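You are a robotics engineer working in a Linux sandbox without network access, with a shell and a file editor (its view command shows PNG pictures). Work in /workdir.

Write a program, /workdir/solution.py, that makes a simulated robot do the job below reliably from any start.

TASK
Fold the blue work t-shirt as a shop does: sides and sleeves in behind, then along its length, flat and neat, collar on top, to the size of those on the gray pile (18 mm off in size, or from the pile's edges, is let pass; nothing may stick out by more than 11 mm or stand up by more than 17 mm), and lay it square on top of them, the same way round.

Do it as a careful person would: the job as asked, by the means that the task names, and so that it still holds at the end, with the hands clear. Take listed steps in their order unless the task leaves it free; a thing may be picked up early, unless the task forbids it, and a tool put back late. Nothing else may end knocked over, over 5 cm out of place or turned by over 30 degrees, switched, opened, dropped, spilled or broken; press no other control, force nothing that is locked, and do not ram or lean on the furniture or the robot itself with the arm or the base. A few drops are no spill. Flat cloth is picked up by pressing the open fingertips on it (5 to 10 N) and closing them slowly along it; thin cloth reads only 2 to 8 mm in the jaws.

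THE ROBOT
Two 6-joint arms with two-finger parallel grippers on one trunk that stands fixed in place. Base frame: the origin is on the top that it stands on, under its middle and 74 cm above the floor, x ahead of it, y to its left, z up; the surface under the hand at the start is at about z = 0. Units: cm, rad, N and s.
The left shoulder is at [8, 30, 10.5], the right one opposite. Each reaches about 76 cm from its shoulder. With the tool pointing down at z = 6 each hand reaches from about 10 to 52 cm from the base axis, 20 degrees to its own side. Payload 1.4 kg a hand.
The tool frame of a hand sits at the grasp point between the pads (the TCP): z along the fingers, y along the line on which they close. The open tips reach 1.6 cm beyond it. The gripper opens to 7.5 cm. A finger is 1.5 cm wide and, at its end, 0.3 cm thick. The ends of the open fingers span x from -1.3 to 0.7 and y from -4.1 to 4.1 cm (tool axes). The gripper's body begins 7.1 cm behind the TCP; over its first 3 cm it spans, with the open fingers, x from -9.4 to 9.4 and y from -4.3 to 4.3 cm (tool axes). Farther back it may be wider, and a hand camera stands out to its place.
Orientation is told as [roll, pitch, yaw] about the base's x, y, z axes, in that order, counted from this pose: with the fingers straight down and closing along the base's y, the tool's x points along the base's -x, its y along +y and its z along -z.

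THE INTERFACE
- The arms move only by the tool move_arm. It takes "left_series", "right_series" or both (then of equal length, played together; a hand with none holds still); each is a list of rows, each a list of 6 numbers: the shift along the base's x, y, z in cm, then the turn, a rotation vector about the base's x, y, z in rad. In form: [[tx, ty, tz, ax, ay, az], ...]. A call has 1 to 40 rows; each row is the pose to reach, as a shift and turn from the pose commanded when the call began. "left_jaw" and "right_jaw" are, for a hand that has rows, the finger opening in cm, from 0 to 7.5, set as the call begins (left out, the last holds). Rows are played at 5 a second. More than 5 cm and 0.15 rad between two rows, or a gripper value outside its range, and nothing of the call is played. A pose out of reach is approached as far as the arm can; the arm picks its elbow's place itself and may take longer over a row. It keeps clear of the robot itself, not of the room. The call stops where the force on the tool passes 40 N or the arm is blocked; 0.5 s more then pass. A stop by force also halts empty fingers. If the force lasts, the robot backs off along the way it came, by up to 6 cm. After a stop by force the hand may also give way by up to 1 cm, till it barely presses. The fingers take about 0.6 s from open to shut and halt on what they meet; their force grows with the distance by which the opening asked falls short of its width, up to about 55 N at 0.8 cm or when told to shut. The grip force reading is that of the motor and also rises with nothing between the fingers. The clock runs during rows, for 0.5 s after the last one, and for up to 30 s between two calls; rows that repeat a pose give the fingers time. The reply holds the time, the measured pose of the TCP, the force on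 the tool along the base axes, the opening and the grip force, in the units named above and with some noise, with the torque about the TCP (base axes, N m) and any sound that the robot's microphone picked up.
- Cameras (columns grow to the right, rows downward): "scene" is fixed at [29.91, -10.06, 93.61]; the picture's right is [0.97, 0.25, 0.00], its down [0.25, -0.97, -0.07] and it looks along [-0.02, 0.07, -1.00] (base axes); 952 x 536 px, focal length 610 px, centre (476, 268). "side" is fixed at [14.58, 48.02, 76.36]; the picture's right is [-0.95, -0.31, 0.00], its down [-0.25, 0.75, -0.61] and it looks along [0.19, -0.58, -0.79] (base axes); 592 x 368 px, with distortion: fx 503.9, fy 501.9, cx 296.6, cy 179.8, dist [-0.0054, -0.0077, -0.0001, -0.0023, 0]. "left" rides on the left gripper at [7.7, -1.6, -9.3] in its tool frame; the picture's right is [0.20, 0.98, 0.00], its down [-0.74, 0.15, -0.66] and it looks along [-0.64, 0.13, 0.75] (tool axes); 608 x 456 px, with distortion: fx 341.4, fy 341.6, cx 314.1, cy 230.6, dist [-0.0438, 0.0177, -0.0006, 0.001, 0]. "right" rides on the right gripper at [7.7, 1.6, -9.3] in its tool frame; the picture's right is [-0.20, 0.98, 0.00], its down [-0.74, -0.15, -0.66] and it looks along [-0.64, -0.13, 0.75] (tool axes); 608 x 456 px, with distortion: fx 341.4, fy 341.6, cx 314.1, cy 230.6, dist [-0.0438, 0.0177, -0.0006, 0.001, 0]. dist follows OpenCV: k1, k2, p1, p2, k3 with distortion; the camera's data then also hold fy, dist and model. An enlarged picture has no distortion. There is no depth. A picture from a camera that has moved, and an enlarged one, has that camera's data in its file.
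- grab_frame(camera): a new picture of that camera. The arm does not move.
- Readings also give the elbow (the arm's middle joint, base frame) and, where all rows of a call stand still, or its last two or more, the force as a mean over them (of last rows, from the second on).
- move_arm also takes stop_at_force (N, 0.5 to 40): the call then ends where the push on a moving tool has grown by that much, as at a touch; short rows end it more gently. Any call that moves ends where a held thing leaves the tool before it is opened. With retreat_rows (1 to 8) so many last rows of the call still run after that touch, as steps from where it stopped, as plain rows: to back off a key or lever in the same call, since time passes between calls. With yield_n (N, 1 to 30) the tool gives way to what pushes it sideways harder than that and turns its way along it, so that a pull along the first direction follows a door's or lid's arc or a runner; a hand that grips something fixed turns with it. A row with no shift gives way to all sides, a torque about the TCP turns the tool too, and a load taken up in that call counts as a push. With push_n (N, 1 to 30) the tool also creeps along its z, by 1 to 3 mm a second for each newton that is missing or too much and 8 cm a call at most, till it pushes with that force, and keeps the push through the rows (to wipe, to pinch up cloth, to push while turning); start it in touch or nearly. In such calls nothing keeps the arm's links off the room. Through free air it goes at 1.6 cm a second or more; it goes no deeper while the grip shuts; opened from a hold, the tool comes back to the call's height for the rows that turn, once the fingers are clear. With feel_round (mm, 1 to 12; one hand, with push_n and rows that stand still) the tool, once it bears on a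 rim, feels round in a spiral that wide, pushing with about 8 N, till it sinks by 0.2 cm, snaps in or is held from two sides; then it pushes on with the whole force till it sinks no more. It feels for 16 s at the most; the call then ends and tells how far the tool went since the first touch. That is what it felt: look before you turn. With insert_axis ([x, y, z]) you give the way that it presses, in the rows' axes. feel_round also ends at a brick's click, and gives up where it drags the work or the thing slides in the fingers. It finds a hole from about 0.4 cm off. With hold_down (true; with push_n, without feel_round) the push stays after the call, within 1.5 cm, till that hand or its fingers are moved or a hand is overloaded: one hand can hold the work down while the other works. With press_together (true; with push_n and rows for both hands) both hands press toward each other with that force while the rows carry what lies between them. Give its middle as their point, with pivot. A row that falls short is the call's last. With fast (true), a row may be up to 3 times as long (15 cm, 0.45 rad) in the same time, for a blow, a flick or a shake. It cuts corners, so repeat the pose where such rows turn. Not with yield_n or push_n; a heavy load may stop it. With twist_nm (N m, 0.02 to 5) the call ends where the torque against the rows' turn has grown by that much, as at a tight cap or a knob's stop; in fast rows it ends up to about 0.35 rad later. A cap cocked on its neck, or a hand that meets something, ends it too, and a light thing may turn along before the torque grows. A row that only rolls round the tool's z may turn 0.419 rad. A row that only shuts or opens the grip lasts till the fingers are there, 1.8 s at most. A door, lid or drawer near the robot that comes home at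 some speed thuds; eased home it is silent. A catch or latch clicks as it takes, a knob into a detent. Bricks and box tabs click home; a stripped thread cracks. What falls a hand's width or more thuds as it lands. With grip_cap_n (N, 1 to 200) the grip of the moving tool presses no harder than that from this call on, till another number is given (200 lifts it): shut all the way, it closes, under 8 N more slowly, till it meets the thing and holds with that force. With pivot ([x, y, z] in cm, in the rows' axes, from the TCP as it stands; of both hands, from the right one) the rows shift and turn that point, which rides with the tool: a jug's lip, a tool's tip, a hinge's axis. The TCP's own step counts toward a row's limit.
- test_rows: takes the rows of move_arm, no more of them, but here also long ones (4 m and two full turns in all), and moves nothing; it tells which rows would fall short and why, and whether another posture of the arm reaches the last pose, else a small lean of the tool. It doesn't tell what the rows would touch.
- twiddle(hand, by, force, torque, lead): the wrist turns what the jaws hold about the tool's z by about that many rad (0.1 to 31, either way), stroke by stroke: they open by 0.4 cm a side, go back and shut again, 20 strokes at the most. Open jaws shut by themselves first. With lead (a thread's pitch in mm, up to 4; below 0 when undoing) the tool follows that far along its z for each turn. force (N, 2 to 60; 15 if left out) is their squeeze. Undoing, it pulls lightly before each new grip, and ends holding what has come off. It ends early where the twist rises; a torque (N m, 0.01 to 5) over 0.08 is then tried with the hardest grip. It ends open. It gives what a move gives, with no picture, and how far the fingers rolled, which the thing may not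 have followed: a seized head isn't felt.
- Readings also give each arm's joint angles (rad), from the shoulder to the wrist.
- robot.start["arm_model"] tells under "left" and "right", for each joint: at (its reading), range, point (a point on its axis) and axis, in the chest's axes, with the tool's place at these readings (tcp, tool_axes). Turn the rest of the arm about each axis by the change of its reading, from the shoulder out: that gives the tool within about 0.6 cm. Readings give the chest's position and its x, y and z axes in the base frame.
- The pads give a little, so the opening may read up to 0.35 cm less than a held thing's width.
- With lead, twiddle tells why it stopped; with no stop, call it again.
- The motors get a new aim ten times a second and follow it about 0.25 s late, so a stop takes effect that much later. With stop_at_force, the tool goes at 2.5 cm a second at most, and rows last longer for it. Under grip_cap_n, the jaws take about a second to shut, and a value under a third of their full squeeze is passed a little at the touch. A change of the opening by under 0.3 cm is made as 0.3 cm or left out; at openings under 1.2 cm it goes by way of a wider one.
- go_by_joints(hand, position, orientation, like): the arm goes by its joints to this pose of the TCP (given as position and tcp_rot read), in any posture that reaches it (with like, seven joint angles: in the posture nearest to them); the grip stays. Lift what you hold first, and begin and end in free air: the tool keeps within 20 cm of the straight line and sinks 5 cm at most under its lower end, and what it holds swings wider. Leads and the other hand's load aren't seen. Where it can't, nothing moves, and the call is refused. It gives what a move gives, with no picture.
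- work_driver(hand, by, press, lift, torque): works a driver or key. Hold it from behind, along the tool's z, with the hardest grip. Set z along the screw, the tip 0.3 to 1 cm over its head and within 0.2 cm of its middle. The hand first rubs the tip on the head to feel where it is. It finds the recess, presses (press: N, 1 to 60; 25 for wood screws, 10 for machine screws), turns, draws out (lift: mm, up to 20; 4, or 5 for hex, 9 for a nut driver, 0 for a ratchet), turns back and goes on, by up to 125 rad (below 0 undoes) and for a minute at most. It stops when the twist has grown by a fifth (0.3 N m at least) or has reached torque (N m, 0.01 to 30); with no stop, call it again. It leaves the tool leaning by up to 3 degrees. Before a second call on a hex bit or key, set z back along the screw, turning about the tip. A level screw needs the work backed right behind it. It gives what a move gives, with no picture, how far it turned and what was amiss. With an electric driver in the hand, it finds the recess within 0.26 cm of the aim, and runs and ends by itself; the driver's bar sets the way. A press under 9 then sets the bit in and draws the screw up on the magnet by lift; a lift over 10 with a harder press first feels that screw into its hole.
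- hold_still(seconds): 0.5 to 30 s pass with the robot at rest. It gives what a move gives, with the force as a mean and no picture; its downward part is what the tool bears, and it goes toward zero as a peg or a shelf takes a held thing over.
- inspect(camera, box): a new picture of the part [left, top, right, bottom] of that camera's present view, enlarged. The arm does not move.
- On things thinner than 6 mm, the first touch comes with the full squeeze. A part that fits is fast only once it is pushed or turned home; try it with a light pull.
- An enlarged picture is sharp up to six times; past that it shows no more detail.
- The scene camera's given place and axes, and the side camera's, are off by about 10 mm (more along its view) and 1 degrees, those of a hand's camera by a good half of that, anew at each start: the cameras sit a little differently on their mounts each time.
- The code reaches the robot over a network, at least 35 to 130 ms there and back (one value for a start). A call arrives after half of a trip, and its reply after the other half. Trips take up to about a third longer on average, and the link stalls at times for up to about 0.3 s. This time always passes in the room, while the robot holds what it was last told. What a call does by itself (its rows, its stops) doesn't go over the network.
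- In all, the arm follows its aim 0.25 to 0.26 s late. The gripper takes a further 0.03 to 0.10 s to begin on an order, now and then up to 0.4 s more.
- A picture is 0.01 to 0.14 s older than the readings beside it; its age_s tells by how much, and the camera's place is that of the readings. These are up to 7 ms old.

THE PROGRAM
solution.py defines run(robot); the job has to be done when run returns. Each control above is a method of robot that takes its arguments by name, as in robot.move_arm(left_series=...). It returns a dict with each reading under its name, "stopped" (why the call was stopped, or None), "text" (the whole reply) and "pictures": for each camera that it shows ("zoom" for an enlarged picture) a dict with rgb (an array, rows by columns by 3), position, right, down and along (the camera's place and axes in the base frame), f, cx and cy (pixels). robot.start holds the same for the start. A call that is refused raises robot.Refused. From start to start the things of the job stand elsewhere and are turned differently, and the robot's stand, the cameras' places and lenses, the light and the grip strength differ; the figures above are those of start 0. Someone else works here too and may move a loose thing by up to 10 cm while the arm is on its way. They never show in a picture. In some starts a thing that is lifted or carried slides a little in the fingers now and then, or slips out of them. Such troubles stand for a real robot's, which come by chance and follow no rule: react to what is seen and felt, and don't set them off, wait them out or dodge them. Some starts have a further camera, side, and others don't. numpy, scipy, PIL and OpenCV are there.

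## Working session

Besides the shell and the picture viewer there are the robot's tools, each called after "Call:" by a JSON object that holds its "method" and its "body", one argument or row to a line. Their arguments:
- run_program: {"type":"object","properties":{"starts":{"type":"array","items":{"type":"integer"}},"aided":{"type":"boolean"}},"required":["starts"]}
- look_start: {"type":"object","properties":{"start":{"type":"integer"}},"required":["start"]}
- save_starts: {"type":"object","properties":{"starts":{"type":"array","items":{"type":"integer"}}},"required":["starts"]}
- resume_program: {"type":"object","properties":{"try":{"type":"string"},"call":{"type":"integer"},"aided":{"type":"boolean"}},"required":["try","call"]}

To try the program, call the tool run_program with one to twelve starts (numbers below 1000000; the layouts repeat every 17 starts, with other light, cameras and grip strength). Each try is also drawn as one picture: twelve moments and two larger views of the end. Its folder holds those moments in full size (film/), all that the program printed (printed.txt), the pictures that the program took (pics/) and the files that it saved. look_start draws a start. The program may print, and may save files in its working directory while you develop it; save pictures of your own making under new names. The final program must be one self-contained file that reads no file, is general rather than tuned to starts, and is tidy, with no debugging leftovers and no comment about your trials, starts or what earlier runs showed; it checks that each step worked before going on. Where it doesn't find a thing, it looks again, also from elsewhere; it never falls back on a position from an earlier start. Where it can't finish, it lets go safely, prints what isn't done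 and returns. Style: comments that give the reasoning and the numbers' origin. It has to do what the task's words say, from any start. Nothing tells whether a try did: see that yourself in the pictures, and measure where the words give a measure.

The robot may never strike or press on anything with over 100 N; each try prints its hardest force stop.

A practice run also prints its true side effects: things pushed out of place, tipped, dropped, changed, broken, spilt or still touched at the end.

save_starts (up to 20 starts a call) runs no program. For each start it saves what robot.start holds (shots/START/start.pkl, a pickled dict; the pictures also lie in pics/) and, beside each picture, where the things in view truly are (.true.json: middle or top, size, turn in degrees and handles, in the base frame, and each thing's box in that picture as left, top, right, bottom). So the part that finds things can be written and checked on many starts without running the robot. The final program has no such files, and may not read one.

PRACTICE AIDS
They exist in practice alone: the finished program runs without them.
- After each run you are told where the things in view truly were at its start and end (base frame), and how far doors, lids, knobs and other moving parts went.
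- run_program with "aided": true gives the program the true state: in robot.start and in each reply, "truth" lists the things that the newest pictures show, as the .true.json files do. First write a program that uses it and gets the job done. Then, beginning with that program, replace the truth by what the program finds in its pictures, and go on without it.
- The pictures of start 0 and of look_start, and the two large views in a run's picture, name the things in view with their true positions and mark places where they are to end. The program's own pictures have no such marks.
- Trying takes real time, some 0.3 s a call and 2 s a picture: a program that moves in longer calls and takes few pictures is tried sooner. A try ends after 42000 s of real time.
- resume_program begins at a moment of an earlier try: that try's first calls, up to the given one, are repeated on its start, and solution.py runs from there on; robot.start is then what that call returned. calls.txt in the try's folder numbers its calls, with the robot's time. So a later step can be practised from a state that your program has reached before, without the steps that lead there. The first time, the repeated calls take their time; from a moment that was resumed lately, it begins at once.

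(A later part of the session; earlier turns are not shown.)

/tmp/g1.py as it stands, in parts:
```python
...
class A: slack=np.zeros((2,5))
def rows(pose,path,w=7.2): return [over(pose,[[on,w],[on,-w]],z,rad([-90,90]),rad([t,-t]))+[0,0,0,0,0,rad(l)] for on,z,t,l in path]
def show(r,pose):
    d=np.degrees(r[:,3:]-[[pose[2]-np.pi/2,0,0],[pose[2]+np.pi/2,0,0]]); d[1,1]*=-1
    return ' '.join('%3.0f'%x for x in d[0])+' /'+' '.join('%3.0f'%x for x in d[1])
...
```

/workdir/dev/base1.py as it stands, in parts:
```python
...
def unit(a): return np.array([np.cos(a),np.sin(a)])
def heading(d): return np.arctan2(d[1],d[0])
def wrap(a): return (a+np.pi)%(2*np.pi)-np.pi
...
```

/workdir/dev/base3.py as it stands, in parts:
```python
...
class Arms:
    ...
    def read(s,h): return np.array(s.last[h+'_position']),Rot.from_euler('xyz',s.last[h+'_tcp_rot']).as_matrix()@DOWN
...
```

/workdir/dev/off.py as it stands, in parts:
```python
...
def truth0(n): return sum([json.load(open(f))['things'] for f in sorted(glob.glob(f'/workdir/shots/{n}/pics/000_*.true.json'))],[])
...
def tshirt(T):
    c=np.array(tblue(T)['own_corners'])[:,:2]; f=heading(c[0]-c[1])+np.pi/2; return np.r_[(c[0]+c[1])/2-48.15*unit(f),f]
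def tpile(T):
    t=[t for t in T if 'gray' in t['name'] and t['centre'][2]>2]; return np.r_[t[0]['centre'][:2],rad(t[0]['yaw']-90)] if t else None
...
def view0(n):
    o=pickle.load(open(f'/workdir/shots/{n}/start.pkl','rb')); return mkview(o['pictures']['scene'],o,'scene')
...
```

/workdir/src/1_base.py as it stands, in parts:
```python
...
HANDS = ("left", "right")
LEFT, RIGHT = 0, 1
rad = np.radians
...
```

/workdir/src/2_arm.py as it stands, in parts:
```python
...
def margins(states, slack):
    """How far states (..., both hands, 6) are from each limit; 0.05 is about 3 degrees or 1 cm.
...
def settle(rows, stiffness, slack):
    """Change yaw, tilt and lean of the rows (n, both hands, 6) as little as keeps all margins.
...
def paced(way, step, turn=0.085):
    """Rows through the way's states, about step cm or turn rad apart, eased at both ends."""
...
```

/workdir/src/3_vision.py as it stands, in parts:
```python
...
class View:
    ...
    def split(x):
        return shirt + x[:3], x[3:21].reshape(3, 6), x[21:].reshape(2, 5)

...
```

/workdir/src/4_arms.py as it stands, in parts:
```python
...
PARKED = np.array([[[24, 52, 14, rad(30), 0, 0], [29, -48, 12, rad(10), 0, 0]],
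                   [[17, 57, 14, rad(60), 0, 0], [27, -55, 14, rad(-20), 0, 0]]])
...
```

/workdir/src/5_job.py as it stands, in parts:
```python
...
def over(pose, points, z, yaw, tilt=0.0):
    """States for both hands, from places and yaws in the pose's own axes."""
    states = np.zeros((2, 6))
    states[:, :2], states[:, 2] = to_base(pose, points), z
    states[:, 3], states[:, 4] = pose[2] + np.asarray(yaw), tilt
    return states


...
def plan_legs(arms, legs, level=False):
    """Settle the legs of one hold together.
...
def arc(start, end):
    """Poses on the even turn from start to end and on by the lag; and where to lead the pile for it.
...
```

```bash
cd /workdir; cat > /tmp/lay.py <<'E'
exec(open('/workdir/dev/off.py').read())
for n in range(17):
    T=truth0(n); s=tshirt(T); p=tpile(T); v=view0(n)
    print(n,'shirt',s[:2],'%.0f'%np.degrees(s[2]),'pile',p[:2],'%.0f'%np.degrees(p[2]),'cam',v.place,[ (t['name'][:14],t['centre'][:2]) for t in {t['name']:t for t in T if 'shirt' not in t['name']}.values()])
E
timeout 200 python3 /tmp/lay.py; python3 dev/ev.py 026 'e03|z01'
```

```text
0 shirt [ 41.54 -30.51] 106 pile [43.9 37.5] -10 cam [ 29.91 -10.06  93.61] [('white wash tub', [7.0, -56.0])]
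1 shirt [ 41.02 -29.76] 109 pile [43.7 41.5] 19 cam [ 6.06 -8.49 91.22] [('white wash tub', [7.0, -56.0])]
2 shirt [ 41.54 -32.32] 99 pile [48.3 37.5] 7 cam [34.05 17.81 91.91] [('white wash tub', [7.0, -56.0])]
3 shirt [ 38.72 -53.35] 102 pile [42.9 24.5] -14 cam [22.83 -6.17 96.11] []
4 shirt [ 42.16 -33.57] 104 pile [45.8 37.7] -7 cam [ 3.72 -9.79 90.32] [('white wash tub', [7.0, -56.0])]
5 shirt [ 42.07 -30.63] 106 pile [41.1 38.7] 12 cam [21.78 16.41 92.5 ] [('white wash tub', [7.0, -56.0])]
6 shirt [ 39.06 -52.99] 98 pile [37.7 22.2] -21 cam [15.06 13.59 94.23] []
7 shirt [ 42.27 -33.62] 99 pile [44.1 41. ] 19 cam [13.96  4.09 93.32] [('white wash tub', [7.0, -56.0])]
8 shirt [ 40.67 -29.15] 100 pile [44.6 41.4] 28 cam [24.39 -5.7  94.17] [('white wash tub', [7.0, -56.0])]
9 shirt [ 41.5  -30.61] 107 pile [39.1 40.1] -6 cam [ 29.3  -18.01  91.71] [('white wash tub', [7.0, -56.0])]
10 shirt [ 42.   -33.32] 102 pile [36.2 38.5] -22 cam [30.97 -8.54 93.65] []
11 shirt [ 41.11 -31.95] 109 pile [45.2 38.1] 0 cam [ 9.97 -6.43 92.61] [('white wash tub', [7.0, -56.0])]
12 shirt [ 42.53 -28.51] 99 pile [41.9 39.7] 15 cam [10.54 14.73 91.25] [('white wash tub', [7.0, -56.0])]
13 shirt [ 40.99 -28.26] 96 pile [45.8 36.9] -7 cam [14.21 -1.55 93.46] [('white wash tub', [7.0, -56.0])]
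14 shirt [ 41.22 -30.86] 109 pile [46.9 41. ] -14 cam [34.35 -1.11 93.95] [('white wash tub', [7.0, -56.0])]
15 shirt [ 40.7 -32.6] 97 pile [47.3 43. ] -5 cam [-4.6   1.56 88.04] [('white wash tub', [7.0, -56.0])]
16 shirt [ 40.08 -29.66] 97 pile [42.9 43.2] 26 cam [ 6.53  0.56 91.91] [('white wash tub', [7.0, -56.0])]
  0 e03 sh [-14.2  11.4] [-15.8 -10.1] fold [ 7.8  8.7] [ 7.4 -8.5] neck [-14.4   0.8] hem [-16.1 -12.9] c [-4.0  0.2] a -2.1 top 7.4 | home 10.6 11.7  33 lo [-1.9 -0.3] -1
  0 z01 sh [-14.2  11.6] [-15.7 -10.1] fold [ 7.9  8.8] [ 7.4 -8.5] neck [-14.4   1.0] hem [-15.9 -12.8] c [-3.9  0.3] a -2.2 top 7.5 | home 3.2 2.5  -3 lo [-1.8  0.3] -1
  1 e03 sh [-14.2  10.2] [-12.5 -10.8] fold [ 8.9  9.2] [ 9.4 -8.8] neck [-12.1   3.9] hem [-13.1 -14.5] c [-1.3  0.8] a  2.2 top 7.4 | home 7.2 6.8  15 lo [-2.0 -0.2] 1
  1 z01 sh [-14.0  10.5] [-12.6 -10.6] fold [ 9.1  9.1] [ 9.2 -8.9] neck [-12.0   4.3] hem [-13.2 -14.3] c [-1.3  0.9] a  1.3 top 7.4 | home 3.0 2.1  -4 lo [-2.4 -0.8] 1
  3 e03 sh [-11.3  13.1] [-12.8  -9.3] fold [ 9.4  8.7] [ 9.5 -8.2] neck [-13.5   2.2] hem [-11.9 -12.7] c [-1.5  0.9] a -3.2 top 7.1 | home 14.9 16.5  48 lo [-2.0 -0.5] -1
  3 z01 sh [-11.1  13.3] [-13.0  -8.7] fold [ 9.5  8.9] [ 9.5 -8.1] neck [-13.4   2.6] hem [-11.9 -12.7] c [-1.6  1.2] a -4.0 top 7.0 | home 1.6 0.5   5 lo [-2.1  0.4] -1
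  4 e03 sh [-9.1 13.1] [-12.5  -9.1] fold [ 11.7   8.1] [  8.7 -10.4] neck [-11.8   3.2] hem [-12.0 -12.1] c [-0.6  0.2] a -8.7 top 7.2 | home 9.4 10.7  36 lo [-1.0 -0.4] -2
  4 z01 sh [-8.7 13.4] [-12.6  -8.6] fold [ 11.8   8.1] [  8.5 -10.5] neck [-11.7   4.1] hem [-12.0 -11.8] c [-0.6  0.4] a -9.9 top 7.3 | home 3.3 4.2   9 lo [-1.0 -0.5] -3
  5 z01 sh [-17.2   8.5] [-37.9  11.4] fold [-17.7  -9.9] [-38.6 -11.4] neck [-39.8   0.7] hem [-38.2 -39.3] c [-27.7  -1.0] a -1.6 top 3.9 | home 8.1 8.0  26 lo [-0.8 -0.5] -2
  6 e03 sh [-16.0  11.5] [-15.6  -9.9] fold [  6.7  10.8] [ 7.5 -5.8] neck [-14.6   0.3] hem [-15.7 -14.9] c [-4.3  1.4] a  3.2 top 7.5 | home 16.2 16.6  47 lo [-2.4  0.1] 3
  6 z01 sh [-15.6  12.4] [-15.4 -10.0] fold [  6.8  11.0] [ 7.3 -5.7] neck [-14.5   1.5] hem [-15.4 -15.1] c [-4.4  1.7] a  2.4 top 7.9 | home 5.5 3.7   0 lo [-2.6  0.3] 3
  7 e03 sh [-13.2  10.1] [-13.8  -9.8] fold [ 8.8  8.7] [ 8.5 -8.4] neck [-13.9   0.6] hem [-14.8 -13.9] c [-2.6  0.2] a -0.6 top 7.8 | home 6.0 5.8  18 lo [-1.5 -0.4] -1
  7 z01 sh [-13.1  10.1] [-14.0  -9.7] fold [ 8.9  8.6] [ 8.4 -8.5] neck [-14.0   0.7] hem [-14.9 -13.9] c [-2.6  0.2] a -1.3 top 7.7 | home 1.6 1.0  -1 lo [-2.0 -0.8] -2
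  8 e03 sh [-11.1   9.8] [-10.1 -11.3] fold [ 10.9   8.3] [11.2 -9.1] neck [-12.0  -0.2] hem [-11.6 -11.6] c [ 0.1 -0.5] a  1.4 top 7.3 | home 3.9 4.3  15 lo [-0.8 -0.6] -3
  8 z01 sh [-10.8  10.6] [-10.1 -11.2] fold [ 11.0   8.5] [11.2 -9.0] neck [-11.9   0.8] hem [-11.6 -11.5] c [ 0.1 -0.1] a  0.7 top 7.3 | home 2.0 2.1   8 lo [-0.9 -0.4] -3
  9 e03 sh [-11.1  12.9] [-14.3 -10.9] fold [ 9.5  7.7] [ 8.0 -9.2] neck [-13.6   2.3] hem [-14.6 -13.4] c [-2.5  0.1] a -5.6 top 7.5 | home 14.4 16.1  48 lo [-1.5 -0.5] -2
  9 z01 sh [-11.3  12.9] [-14.2 -10.9] fold [ 9.4  7.9] [ 8.0 -9.1] neck [-13.7   2.1] hem [-14.6 -13.5] c [-2.5  0.1] a -5.2 top 7.5 | home 1.3 0.9   4 lo [-1.6 -0.1] -2
 10 e03 sh [-20.1   9.2] [-18.7 -11.8] fold [ 0.9  9.3] [ 2.4 -6.8] neck [-19.0  -1.4] hem [-20.8 -21.3] c [-9.5  0.0] a  5.7 top 7.5 | home 19.2 20.1  60 lo [-2.8 -0.3] -1
 10 z01 sh [-14.9  21.3] [-22.8  -4.4] fold [-5.5 -6.0] [ 2.9  9.3] neck [-18.1  10.8] hem [-23.1 -18.2] c [-10.2   7.0] a -6.6 top 8.9 | home 16.1 15.7  28 lo [-3.3 -0.8] -1
 14 e03 sh [-12.1  11.1] [-12.8 -10.3] fold [ 9.2  8.6] [ 9.5 -8.6] neck [-13.1   0.3] hem [-14.4 -13.1] c [-1.9  0.2] a -0.9 top 7.3 | home 12.1 13.2  40 lo [-1.6 -0.3] -1
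 14 z01 sh [-11.7  11.7] [-13.0 -10.1] fold [ 9.3  8.5] [ 9.2 -8.8] neck [-13.0   0.7] hem [-14.5 -13.2] c [-2.1  0.2] a -2.3 top 7.3 | home 2.7 2.3   6 lo [-1.6  0.4] -2
 15 e03 sh [-10.8  12.2] [-10.2 -11.2] fold [ 10.9   8.8] [11.0 -8.6] neck [-11.9  -0.3] hem [-12.2 -10.9] c [-0.4  0.3] a -0.1 top 7.2 | home 11.3 12.4  39 lo [-1.0 -0.4] -2
 15 z01 sh [-10.1  13.0] [-11.4 -10.1] fold [ 11.2   8.7] [10.8 -8.6] neck [-11.7   2.3] hem [-12.2 -10.8] c [-0.3  0.7] a -3.1 top 7.5 | home 3.3 4.3  11 lo [-1.5 -0.7] -3
```

```bash
cd /workdir; python3 dev/ev.py 027 'e02|z01'; grep -h "ASIDE" runs/027_start*/log.txt; sed -n '/^\[.*\] f /,$p' runs/027_start0/log.txt | cut -c1-190
```

```text
  0 e02 sh [-10.3  10.0] [-10.1 -11.0] fold [ 11.8   8.5] [12.5 -9.1] neck [-10.8  -1.2] hem [-11.5 -10.7] c [ 0.8 -0.3] a  0.8 top 7.4 | home 8.5 9.9  46 lo [-0.9 -0.5] -3
  0 z01 sh [-10.4  10.0] [-10.1 -11.0] fold [ 11.7   8.6] [12.6 -8.9] neck [-10.8  -1.3] hem [-11.5 -10.8] c [ 0.7 -0.3] a  1.3 top 7.4 | home 0.9 0.9   2 lo [-1.0  0.3] -2
  3 e02 sh [-8.3 12.5] [-9.9 -9.8] fold [ 13.0   8.1] [11.6 -9.2] neck [-10.5   3.6] hem [-10.2 -10.5] c [ 1.2  0.0] a -4.6 top 7.5 | home 9.6 10.7  43 lo [-1.0 -0.5] -3
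  3 z01 sh [-7.9 12.8] [ -9.9 -10.0] fold [ 12.9   8.4] [11.9 -9.1] neck [-10.5   3.4] hem [-10.2 -10.5] c [ 1.1  0.1] a -4.5 top 7.4 | home 1.9 1.8   0 lo [-1.0  0.2] -3
  5 e02 sh [-10.4   9.9] [ -8.8 -12.0] fold [ 11.1   8.0] [12.6 -9.3] neck [-11.3  -0.2] hem [-10.2 -11.6] c [ 0.7 -0.7] a  2.8 top 7.3 | home 8.6 8.8  32 lo [-0.8 -0.6] -3
  5 z01 sh [-10.4   9.6] [ -9.2 -11.3] fold [ 11.1   8.1] [12.8 -9.1] neck [-11.3  -0.4] hem [-10.1 -11.6] c [ 0.7 -0.7] a  2.5 top 7.3 | home 0.7 0.7  -3 lo [-1.3 -1.0] -2
  6 e02 sh [-9.9 10.8] [-10.1 -11.4] fold [ 10.6   7.8] [11.7 -9.4] neck [-10.6  -1.2] hem [-11.5 -10.7] c [ 0.2 -0.6] a -0.1 top 8.6 | home 12.4 13.3  63 lo [-0.8 -0.5] -3
  6 z01 sh [-10.0  10.8] [-10.3 -11.1] fold [ 10.5   7.8] [11.6 -9.6] neck [-10.8  -1.2] hem [-11.6 -10.9] c [ 0.2 -0.7] a -0.5 top 8.4 | home 3.8 4.2   0 lo [-0.7 -1.6] 8
 10 e02 sh [-9.3 10.2] [-11.6 -11.0] fold [ 12.2   6.9] [ 11.6 -10.3] neck [-11.0  -2.2] hem [-12.6 -10.7] c [ 0.4 -1.4] a -3.8 top 7.1 | home 12.1 12.8  58 lo [-0.9 -0.5] -2
 10 z01 sh [-9.3 10.2] [-11.7 -10.9] fold [ 12.3   6.7] [ 11.5 -10.5] neck [-11.1  -2.1] hem [-12.8 -10.7] c [ 0.3 -1.4] a -4.4 top 7.1 | home 3.4 3.4  -2 lo [-0.8 -0.8] -3
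 18 e02 sh [-12.1   8.6] [-10.0 -12.3] fold [ 9.4  9.1] [12.5 -9.4] neck [-11.5  -3.1] hem [-11.1 -11.7] c [ 0.1 -1.5] a  5.9 top 7.1 | home 6.6 6.9  25 lo [-0.8 -0.6] -2
 18 z01 sh [-12.1   8.5] [ -8.2 -12.9] fold [ 10.2   8.7] [12.6 -9.5] neck [-11.6  -3.5] hem [-11.0 -11.6] c [ 0.2 -1.6] a  6.8 top 7.0 | home 1.5 1.4  -7 lo [-1.3 -1.2] -2
 21 e02 sh [-8.6 13.2] [ -9.4 -11.1] fold [ 11.9   8.3] [11.0 -9.6] neck [-11.0   0.4] hem [-10.3  -9.6] c [ 0.7  0.2] a -3.5 top 7.7 | home 8.2 9.3  39 lo [-1.2 -0.3] -1
 21 z01 sh [-8.6 13.3] [ -9.3 -11.1] fold [ 11.9   8.4] [11.1 -9.6] neck [-10.9   0.4] hem [-10.3  -9.6] c [ 0.8  0.3] a -3.4 top 7.6 | home 1.9 1.6   0 lo [-1.2  0.3] -1
 26 e02 sh [-12.0   6.2] [-10.3 -11.2] fold [ 7.9  9.2] [12.4 -7.8] neck [-8.0 -0.3] hem [-10.2 -11.1] c [ 0.9 -0.6] a  9.4 top 8.7 | home 9.5 11.0  46 lo [-1.2 -0.5] -2
 26 z01 sh [-12.0   6.2] [-10.2 -11.2] fold [ 7.9  9.2] [12.4 -7.7] neck [-8.0 -0.4] hem [-10.2 -11.1] c [ 0.9 -0.7] a  9.5 top 8.7 | home 1.8 1.6  -1 lo [-1.3  0.1] -2
 28 e02 sh [-7.9 10.4] [ -7.6 -13.3] fold [ 12.6   7.0] [ 14.1 -10.9] neck [-9.6 -3.6] hem [-8.9 -9.8] c [ 2.1 -2.0] a  0.6 top 7.0 | home 8.8 9.4  35 lo [-0.9 -0.5] -2
 28 z01 sh [-7.7 10.4] [ -7.9 -13.4] fold [ 12.8   6.8] [ 13.9 -11.3] neck [-9.7 -3.5] hem [-8.9 -9.6] c [ 2.2 -2.1] a -0.4 top 6.9 | home 2.5 5.1  -2 lo [-1.5 -3.4] 9
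 29 e02 sh [-9.1 13.3] [ -9.2 -10.6] fold [ 12.4   9.7] [12.0 -8.7] neck [-10.5  -0.3] hem [-9.8 -9.7] c [ 1.2  0.5] a -1.5 top 8.2 | home 5.5 5.7  29 lo [-0.8 -0.5] -3
 29 z01 sh [-4.7 13.7] [-7.1 -9.7] fold [ 14.6   9.2] [14.5 -9.5] neck [-6.8  0.4] hem [-7.2 -6.5] c [ 4.5  0.6] a -4.5 top 7.6 | home 0.7 0.8  -1 lo [-1.4 -0.9] -3
 30 e02 sh [-8.6 12.2] [-10.0 -10.5] fold [ 12.3   8.7] [11.2 -9.1] neck [-10.5   2.6] hem [-11.0 -10.6] c [ 0.7  0.4] a -3.1 top 7.5 | home 8.1 9.3  41 lo [-0.9 -0.4] -2
 30 z01 sh [-8.7 12.3] [-10.0 -10.5] fold [ 12.3   8.7] [11.1 -9.2] neck [-10.6   2.8] hem [-11.0 -10.6] c [ 0.7  0.4] a -3.2 top 7.4 | home 1.5 1.5   2 lo [-0.9  0.2] -3
 33 e02 sh [-12.5   8.2] [ -9.4 -11.6] fold [  9.9  11.2] [12.5 -6.7] neck [-11.2  -0.6] hem [-10.9 -12.0] c [ 0.3  0.4] a  9.4 top 8.5 | home 5.2 5.3  17 lo [-1.5 -0.3] 0
 33 z01 sh [-12.5   8.2] [ -9.4 -11.5] fold [  9.8  11.4] [12.5 -6.7] neck [-11.3  -0.6] hem [-10.9 -12.1] c [ 0.3  0.4] a  9.6 top 8.5 | home 2.2 1.4  -4 lo [-1.9 -0.1] 1
ASIDE [45.39 29.56  0.62] [0.66 0.09] 0.6539555944158302 miss [-0.66  0.24]
ASIDE [42.19 27.28  0.63] [-0.04 -1.72] -9.085480568864329 miss [ 0.13 -2.79]
ASIDE [42.19 27.28  0.63] [-0.28 -0.19] -1.2115180475511038 miss [ 0.28 -0.41]
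ASIDE [48.06 37.25  0.76] [-0.09 -1.03] -1.6148654795188602 miss [0.07 0.23]
ASIDE [49.14 29.93  0.58] [-0.08  0.56] 0.8618050201187294 miss [ 0.07 -0.13]
ASIDE [42.93 31.06  0.7 ] [-0.21 -0.02] 1.6423927774363252 miss [0.23 0.83]
ASIDE [47.65 27.55  0.6 ] [-1.11  1.34] 0.8482628895857847 miss [ 1.1  -0.93]
ASIDE [43.79 34.59  0.78] [0.25 0.86] 2.0636356908359947 miss [-0.26  0.17]
ASIDE [46.2  16.62  0.49] [ 0.27 -0.78] 0.07260113381100888 miss [-0.27  0.81]
ASIDE [48.5  29.71  0.59] [0.56 0.26] 0.17594560833208425 miss [-0.57 -0.17]
ASIDE [45.3  40.25  0.83] [ 0.06 -0.01] -0.13715686154453538 miss [-0.06 -0.06]
ASIDE [44.79 31.2   0.73] [ 0.02 -0.31] 1.1301572656394343 miss [-0.01  0.87]
ASIDE [43.5   9.84  0.68] [-0.11  0.81] 2.3033333143234453 miss [0.1  0.33]
[121] f travel<push_pile<put_back n=17 t=193.4 real=3918 
     left [49.53 14.68  5.15] [-54.   0.   3.] err [-0.15  0.12  0.15] F [-6.0, 2.4, -1.4] w 7.47
     right [ 29.06 -47.95  15.02] [10. -0.  1.] err [0.06 0.05 0.02] F [-2.0, 1.2, -1.0] w 3.96
[122] f carry<push_pile<put_back n=19 t=197.8 real=4080 
     left [34.16 26.73  5.56] [-103.   -1.  -13.] err [-0.29  0.01 -0.44] F [0.5, -0.2, -0.3] w 7.47
     right [ 29.02 -47.98  11.9 ] [10.  0.  0.] err [ 0.02  0.02 -0.1 ] F [0.0, -0.6, 0.2] w 3.96
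[123] f travel<put_back<lay_on_pile n=29 t=204.6 real=4099 
     left [16.9  56.89 14.09] [60.  0.  1.] err [-0.1  -0.11  0.09] F [-0.9, -3.3, -2.7] w 0.0
     right [ 27.   -54.95  13.99] [-20.  -1.   2.] err [-0.    0.05 -0.01] F [-1.1, 1.6, -1.7] w 3.96
  TRUTH f01 124 {"centre": [45.0, 37.9, 5.3], "corners": [[57.1, 45.2, 4.7], [35.4, 49.6, 4.4], [32.8, 28.8, 4.5], [55.5, 27.7, 6.3]], "top_z": 7.4, "own_corners": [[32.4, 36.3, 5.5], [34.1,
  PILE f01 [44.3, 38.3, 3.1] -8.0
  PILE f01 [43.3, 38.7, 1.0] -10.0
BACK [array([-0.21,  1.  ]), np.float64(0.6831413976087694)]
[125] f travel<lay_on_pile<g n=12 t=208.1 real=4112 
     left [34.35 36.67 25.86] [113. -28. -23.] err [-0.21  0.19 -0.14] F [-1.4, -0.2, -1.7] w 0.0
     right [ 28.93 -48.03  12.02] [ 9.  0. -0.] err [-0.07 -0.03  0.02] F [1.0, -1.1, 0.2] w 3.96
[127] f go<set_jaws<run n=1 t=209.5 real=4118 
     left [34.46 36.64 25.97] [113. -28. -23.] err [-0.1   0.16 -0.03] F [-1.1, -1.6, -1.3] w 5.04
     right [ 28.83 -47.92  11.99] [10.  0. -0.] err [-0.17  0.08 -0.01] F [-1.3, 0.9, -2.3] w 4.95
[128] f travel<run<run n=12 t=213.1 real=4129 
     left [16.99 56.78 14.13] [60. -0.  0.] err [-0.01 -0.22  0.13] F [-0.7, -1.4, -1.6] w 5.04
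     right [ 26.99 -54.88  14.06] [-19.  -1.   1.] err [-0.01  0.12  0.06] F [-2.9, 3.4, -3.2] w 4.95
  TRUTH z01 129 {"centre": [45.0, 37.9, 5.3], "corners": [[57.1, 45.2, 4.7], [35.4, 49.6, 4.4], [32.8, 28.8, 4.5], [55.5, 27.7, 6.3]], "top_z": 7.4, "own_corners": [[32.4, 36.3, 5.5], [34.1,
```

```bash
cd /workdir; cat > /tmp/g3.py <<'E'
exec(open('/tmp/g1.py').read().split("if __name__")[0])
def ahead(pile,length,turn): return np.r_[pile[:2]+length*unit(pile[2]+(turn+np.pi)/2),pile[2]+turn]
def nxt(pile,home):
    chord=home[:2]-pile[:2]; L=np.linalg.norm(chord); veer=wrap(heading(chord)-np.pi/2-pile[2]); turn=wrap(home[2]-pile[2])
    if L>18: return ahead(pile,L/2/np.cos(turn/4),2*veer-turn/2)
    turn+=L*L/(L*L+144)*(2*veer-turn); return ahead(pile,L*np.cos(veer-turn/2),turn)
H=[(43.9,37.5,-10),(43.7,41.5,19),(48.3,37.5,7),(42.9,24.5,-14),(37.7,22.2,-21),(44.6,41.4,28),(36.2,38.5,-22),(47.3,43,-5),(42.9,43.2,26)]
for h in H:
    home=np.r_[h[:2],rad(h[2])]; ph=0; x=np.clip(home[0]+(home[1]-11)*np.tan((ph+home[2])/2),35,40); p=np.array([x,11,ph]); print('home',h,'P',p)
    for k in range(2):
        g=nxt(p,home); poses,lead=arc(p,g)
        for hand,yaw,lean in ((LEFT,-90,-15),(RIGHT,90,35))[:2-k]:
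            def b(pose,gap,z):
                s=PARKED[0].copy(); s[hand]=over(pose,[lead[0],-11.25-gap],z,rad(yaw))[0]; s[hand,5]=rad(lean); return s
            way=[b(p,3.5,2),b(p,3,.9),*(b(q,0,.9) for q in poses),b(poses[-1],2.5,1.5),b(poses[-1],3,6)]
            r,=plan_legs(A,[paced(way,1.7)],True); m=margins(r,A.slack)
            print('   ',k,HANDS[hand],g[:2],'%.0f'%np.degrees(g[2]),'lead %.1f'%lead[0],'m %.2f'%m.min(),'lean',np.degrees(r[::3,hand,5]),'yaw',np.degrees(r[::3,hand,3]-paced(way,1.7)[::3,hand,3]))
        p=g
        if np.linalg.norm(p[:2]-home[:2])<2: break
E
timeout 500 python3 /tmp/g3.py
```

```text
home (43.9, 37.5, -10) P [ 40.  11.   0.]
    0 left [ 41.  24.] -12 lead -1.2 m 0.05 lean [  6.  -3.  -8. -10. -12. -13.] yaw [-0. -0. -0. -0. -0. -0.]
    0 right [ 41.  24.] -12 lead -1.2 m 0.06 lean [ 35.  35.  35.  35.  35.  35.] yaw [ 0.  0.  0.  0.  0.  0.]
    1 left [ 44.  38.] -10 lead 0.2 m 0.06 lean [-15. -15. -15. -15. -15. -15.] yaw [-0. -0. -0. -0. -0. -0.]
home (43.7, 41.5, 19) P [ 40.  11.   0.]
    0 left [ 43.  26.] -23 lead -2.0 m 0.05 lean [  4.  -4.  -8. -11. -12. -13. -14.] yaw [-0. -0. -0. -0. -0. -0. -0.]
    0 right [ 43.  26.] -23 lead -2.0 m 0.06 lean [ 35.  35.  35.  35.  35.  35.  35.] yaw [ 0.  0.  0.  0.  0.  0.  0.]
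    1 left [ 44.  42.] 19 lead 3.7 m 0.05 lean [-14. -14. -14. -13. -11.  -8.  -4.   3.] yaw [-0. -0. -0. -0. -0. -0. -0. -2.]
home (48.3, 37.5, 7) P [ 40.  11.   0.]
    0 left [ 45.  24.] -38 lead -3.7 m 0.05 lean [  2.  -5.  -9. -11. -13. -14. -14.] yaw [-1. -0. -0. -0. -0. -0. -0.]
    0 right [ 45.  24.] -38 lead -3.7 m 0.06 lean [ 35.  35.  35.  35.  35.  35.  35.] yaw [ 0.  0.  0.  0.  0.  0.  0.]
    1 left [ 48.  38.] 7 lead 4.4 m 0.05 lean [-14. -13. -12. -10.  -6.  -0.  10.] yaw [ 0.  0.  0.  0.  0.  1.  3.]
home (42.9, 24.5, -14) P [ 40.  11.   0.]
    0 left [ 42.  25.] -20 lead -1.9 m 0.05 lean [  4.  -3.  -8. -11. -12. -13. -13.] yaw [-0. -0. -0. -0. -0. -0. -0.]
    0 right [ 42.  25.] -20 lead -1.9 m 0.06 lean [ 35.  35.  35.  35.  35.  35.  35.] yaw [ 0.  0.  0.  0.  0.  0.  0.]
home (37.7, 22.2, -21) P [ 36.  11.   0.]
    0 left [ 38.  22.] -21 lead -2.5 m 0.05 lean [ -2.  -7. -10. -12. -13. -13.] yaw [-1. -0. -0. -0. -0. -0.]
    0 right [ 38.  22.] -21 lead -2.5 m 0.06 lean [ 35.  35.  35.  35.  35.  35.] yaw [ 0.  0.  0.  0.  0.  0.]
home (44.6, 41.4, 28) P [ 40.  11.   0.]
    0 left [ 44.  26.] -31 lead -2.7 m 0.05 lean [  3.  -4.  -8. -11. -13. -13. -14.] yaw [-1. -0. -0. -0. -0. -0. -0.]
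    0 right [ 44.  26.] -31 lead -2.7 m 0.06 lean [ 35.  35.  35.  35.  35.  35.  35.] yaw [ 0.  0.  0.  0.  0.  0.  0.]
    1 left [ 45.  41.] 28 lead 5.2 m 0.06 lean [-14. -13. -12. -11.  -8.  -3.   3.  13.] yaw [-0. -0. -0. -0. -0. -0.  0.  1.]
home (36.2, 38.5, -22) P [ 35.  11.   0.]
    0 left [ 34.  25.] 6 lead 0.6 m 0.05 lean [  1.  -5.  -9. -11. -13. -13.] yaw [-1. -0. -0. -0. -0. -0.]
    0 right [ 34.  25.] 6 lead 0.6 m 0.06 lean [ 35.  35.  35.  35.  35.  35.] yaw [ 0.  0.  0.  0.  0.  0.]
    1 left [ 36.  38.] -22 lead -2.7 m 0.06 lean [-15. -15. -15. -15. -15. -15. -15.] yaw [-0. -0. -0. -0. -0. -0. -0.]
home (47.3, 43, -5) P [ 40.  11.   0.]
    0 left [ 43.  27.] -23 lead -1.9 m 0.05 lean [  4.  -3.  -8. -11. -12. -13. -14.] yaw [-0. -0. -0. -0. -0. -0. -0.]
    0 right [ 43.  27.] -23 lead -1.9 m 0.06 lean [ 35.  35.  35.  35.  35.  35.  35.] yaw [ 0.  0.  0.  0.  0.  0.  0.]
    1 left [ 47.  43.] -5 lead 1.5 m 0.06 lean [-15. -15. -15. -15. -15. -15. -15.] yaw [ 0. -0. -0. -0. -0. -0. -0.]
home (42.9, 43.2, 26) P [ 40.  11.   0.]
    0 left [ 43.  27.] -23 lead -1.9 m 0.05 lean [  4.  -3.  -8. -11. -12. -13. -14.] yaw [-0. -0. -0. -0. -0. -0. -0.]
    0 right [ 43.  27.] -23 lead -1.9 m 0.06 lean [ 35.  35.  35.  35.  35.  35.  35.] yaw [ 0.  0.  0.  0.  0.  0.  0.]
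    1 left [ 43.  43.] 26 lead 4.1 m 0.05 lean [-14. -14. -13. -12. -11.  -8.  -3.   5.] yaw [-0. -0. -0. -0. -0. -0. -0. -0.]
```

```bash
cd /workdir; cat > /tmp/g4.py <<'E'
exec(open('/tmp/g1.py').read().split("if __name__")[0])
import time
for S in ([36.2,-13.4,rad(8)],[36.2,-15,rad(3)]):
  S=np.array(S)
  up=rows(S,[[0.4,.5,0,14],[-1.6,6,0,14],[-5.6,13,0,14],[-9.6,19,-7,22],[-12.6,25,-15,22],[-13,28,-15,22]])
  u,=plan_legs(A,[paced(up,2.8,.12)]); print('S',S,'m %.2f'%margins(u,A.slack).min(),show(u[0],S),'|',show(u[len(u)//2],S),'|',show(u[-1],S))
  for P in ([35,11,0],[40,11,0],[41,12,-6],[40,13,0],[42,11,0],[38,11,8]):
    P=np.array([P[0],P[1],rad(P[2])]); way=rows(P,[[-16,28.5,-15,22],[-14,27.8,-15,22],[-8.3,24.1,-15,22],[-.3,15.6,-20,14],[5.7,9.1,-25,14],[7.7,7.1,-25,14],[9.7,6.3,-25,14]])
    t=time.time(); r=paced([u[-1],*way],2.6,.12); st=np.tile([3,.3,.6],(len(r),2,1)); st[0]=1e4; r=settle(r,st,A.slack); m=margins(r,A.slack); i=np.unravel_index(m.argmin(),m.shape)
    k=np.linalg.norm((r-way[0])[...,:3],axis=(1,2)).argmin()
    print('  P',P[:2],'%3.0f'%np.degrees(P[2]),len(r),'m %.2f'%m.min(),i[0],i[1],'hang',show(r[k],P),'| mid',show(r[-7],P),'| end',show(r[-1],P),'%.1fs'%(time.time()-t))
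E
timeout 500 python3 /tmp/g4.py
```

```text
S [ 36. -13.   0.] m 0.05  -0  -0  20 / -0   0  17 |   0  -1  25 / -0   8  15 |   2  -6  36 / -4  33  11
  P [ 35.  11.]   0 26 m 0.05 11 1 hang   1  26  29 / -1   3  33 | mid   1  -2  18 / -1  -3  22 | end   0 -10  17 / -1  -1  22 0.1s
  P [ 40.  11.]   0 26 m 0.05 0 9 hang   2  23  28 / -1   8  32 | mid   1   1  18 / -0   4  23 | end   1  -4  17 / -0   9  23 0.1s
  P [ 41.  12.]  -6 27 m 0.05 12 1 hang   4  27  20 / -1   6  34 | mid   1   4  15 / -0   2  25 | end   1   0  15 / -1   7  25 0.1s
  P [ 40.  13.]   0 27 m 0.05 12 1 hang   3  26  23 / -1   9  33 | mid   1   1  16 / -0   5  24 | end   1  -4  16 / -0  11  24 0.1s
  P [ 42.  11.]   0 26 m 0.05 0 9 hang   2  22  28 / -1  10  32 | mid   1   2  18 / -0   6  23 | end   1  -1  18 / -0  12  24 0.1s
  P [ 38.  11.]   8 25 m 0.05 0 9 hang   1  16  32 / -1  11  30 | mid   1  -4  19 / -0   5  21 | end   1 -10  18 / -0  11  21 0.1s
S [ 36. -15.   0.] m 0.05  -0   0  20 / -0   0  16 |   0   0  26 / -0   8  15 |   1  -1  36 / -3  35  12
  P [ 35.  11.]   0 26 m 0.05 11 1 hang   1  26  29 / -1   3  33 | mid   1  -2  18 / -1  -3  22 | end   0 -10  17 / -1  -1  22 0.1s
  P [ 40.  11.]   0 26 m 0.05 11 1 hang   2  23  27 / -1   8  32 | mid   1   1  18 / -0   4  23 | end   1  -4  17 / -0   9  23 0.1s
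  P [ 41.  12.]  -6 27 m 0.05 12 1 hang   4  27  20 / -1   6  34 | mid   1   4  15 / -0   2  25 | end   1   0  15 / -1   7  25 0.1s
  P [ 40.  13.]   0 27 m 0.05 12 1 hang   3  26  22 / -1   9  33 | mid   1   2  16 / -0   5  24 | end   1  -3  16 / -0  11  24 0.1s
  P [ 42.  11.]   0 26 m 0.06 0 9 hang   2  22  28 / -1  10  32 | mid   1   2  18 / -0   6  24 | end   1  -1  18 / -0  12  24 0.1s
  P [ 38.  11.]   8 25 m 0.05 10 1 hang   1  16  32 / -1  12  30 | mid   1  -4  19 / -0   5  21 | end   1 -10  18 / -0  11  21 0.1s
```

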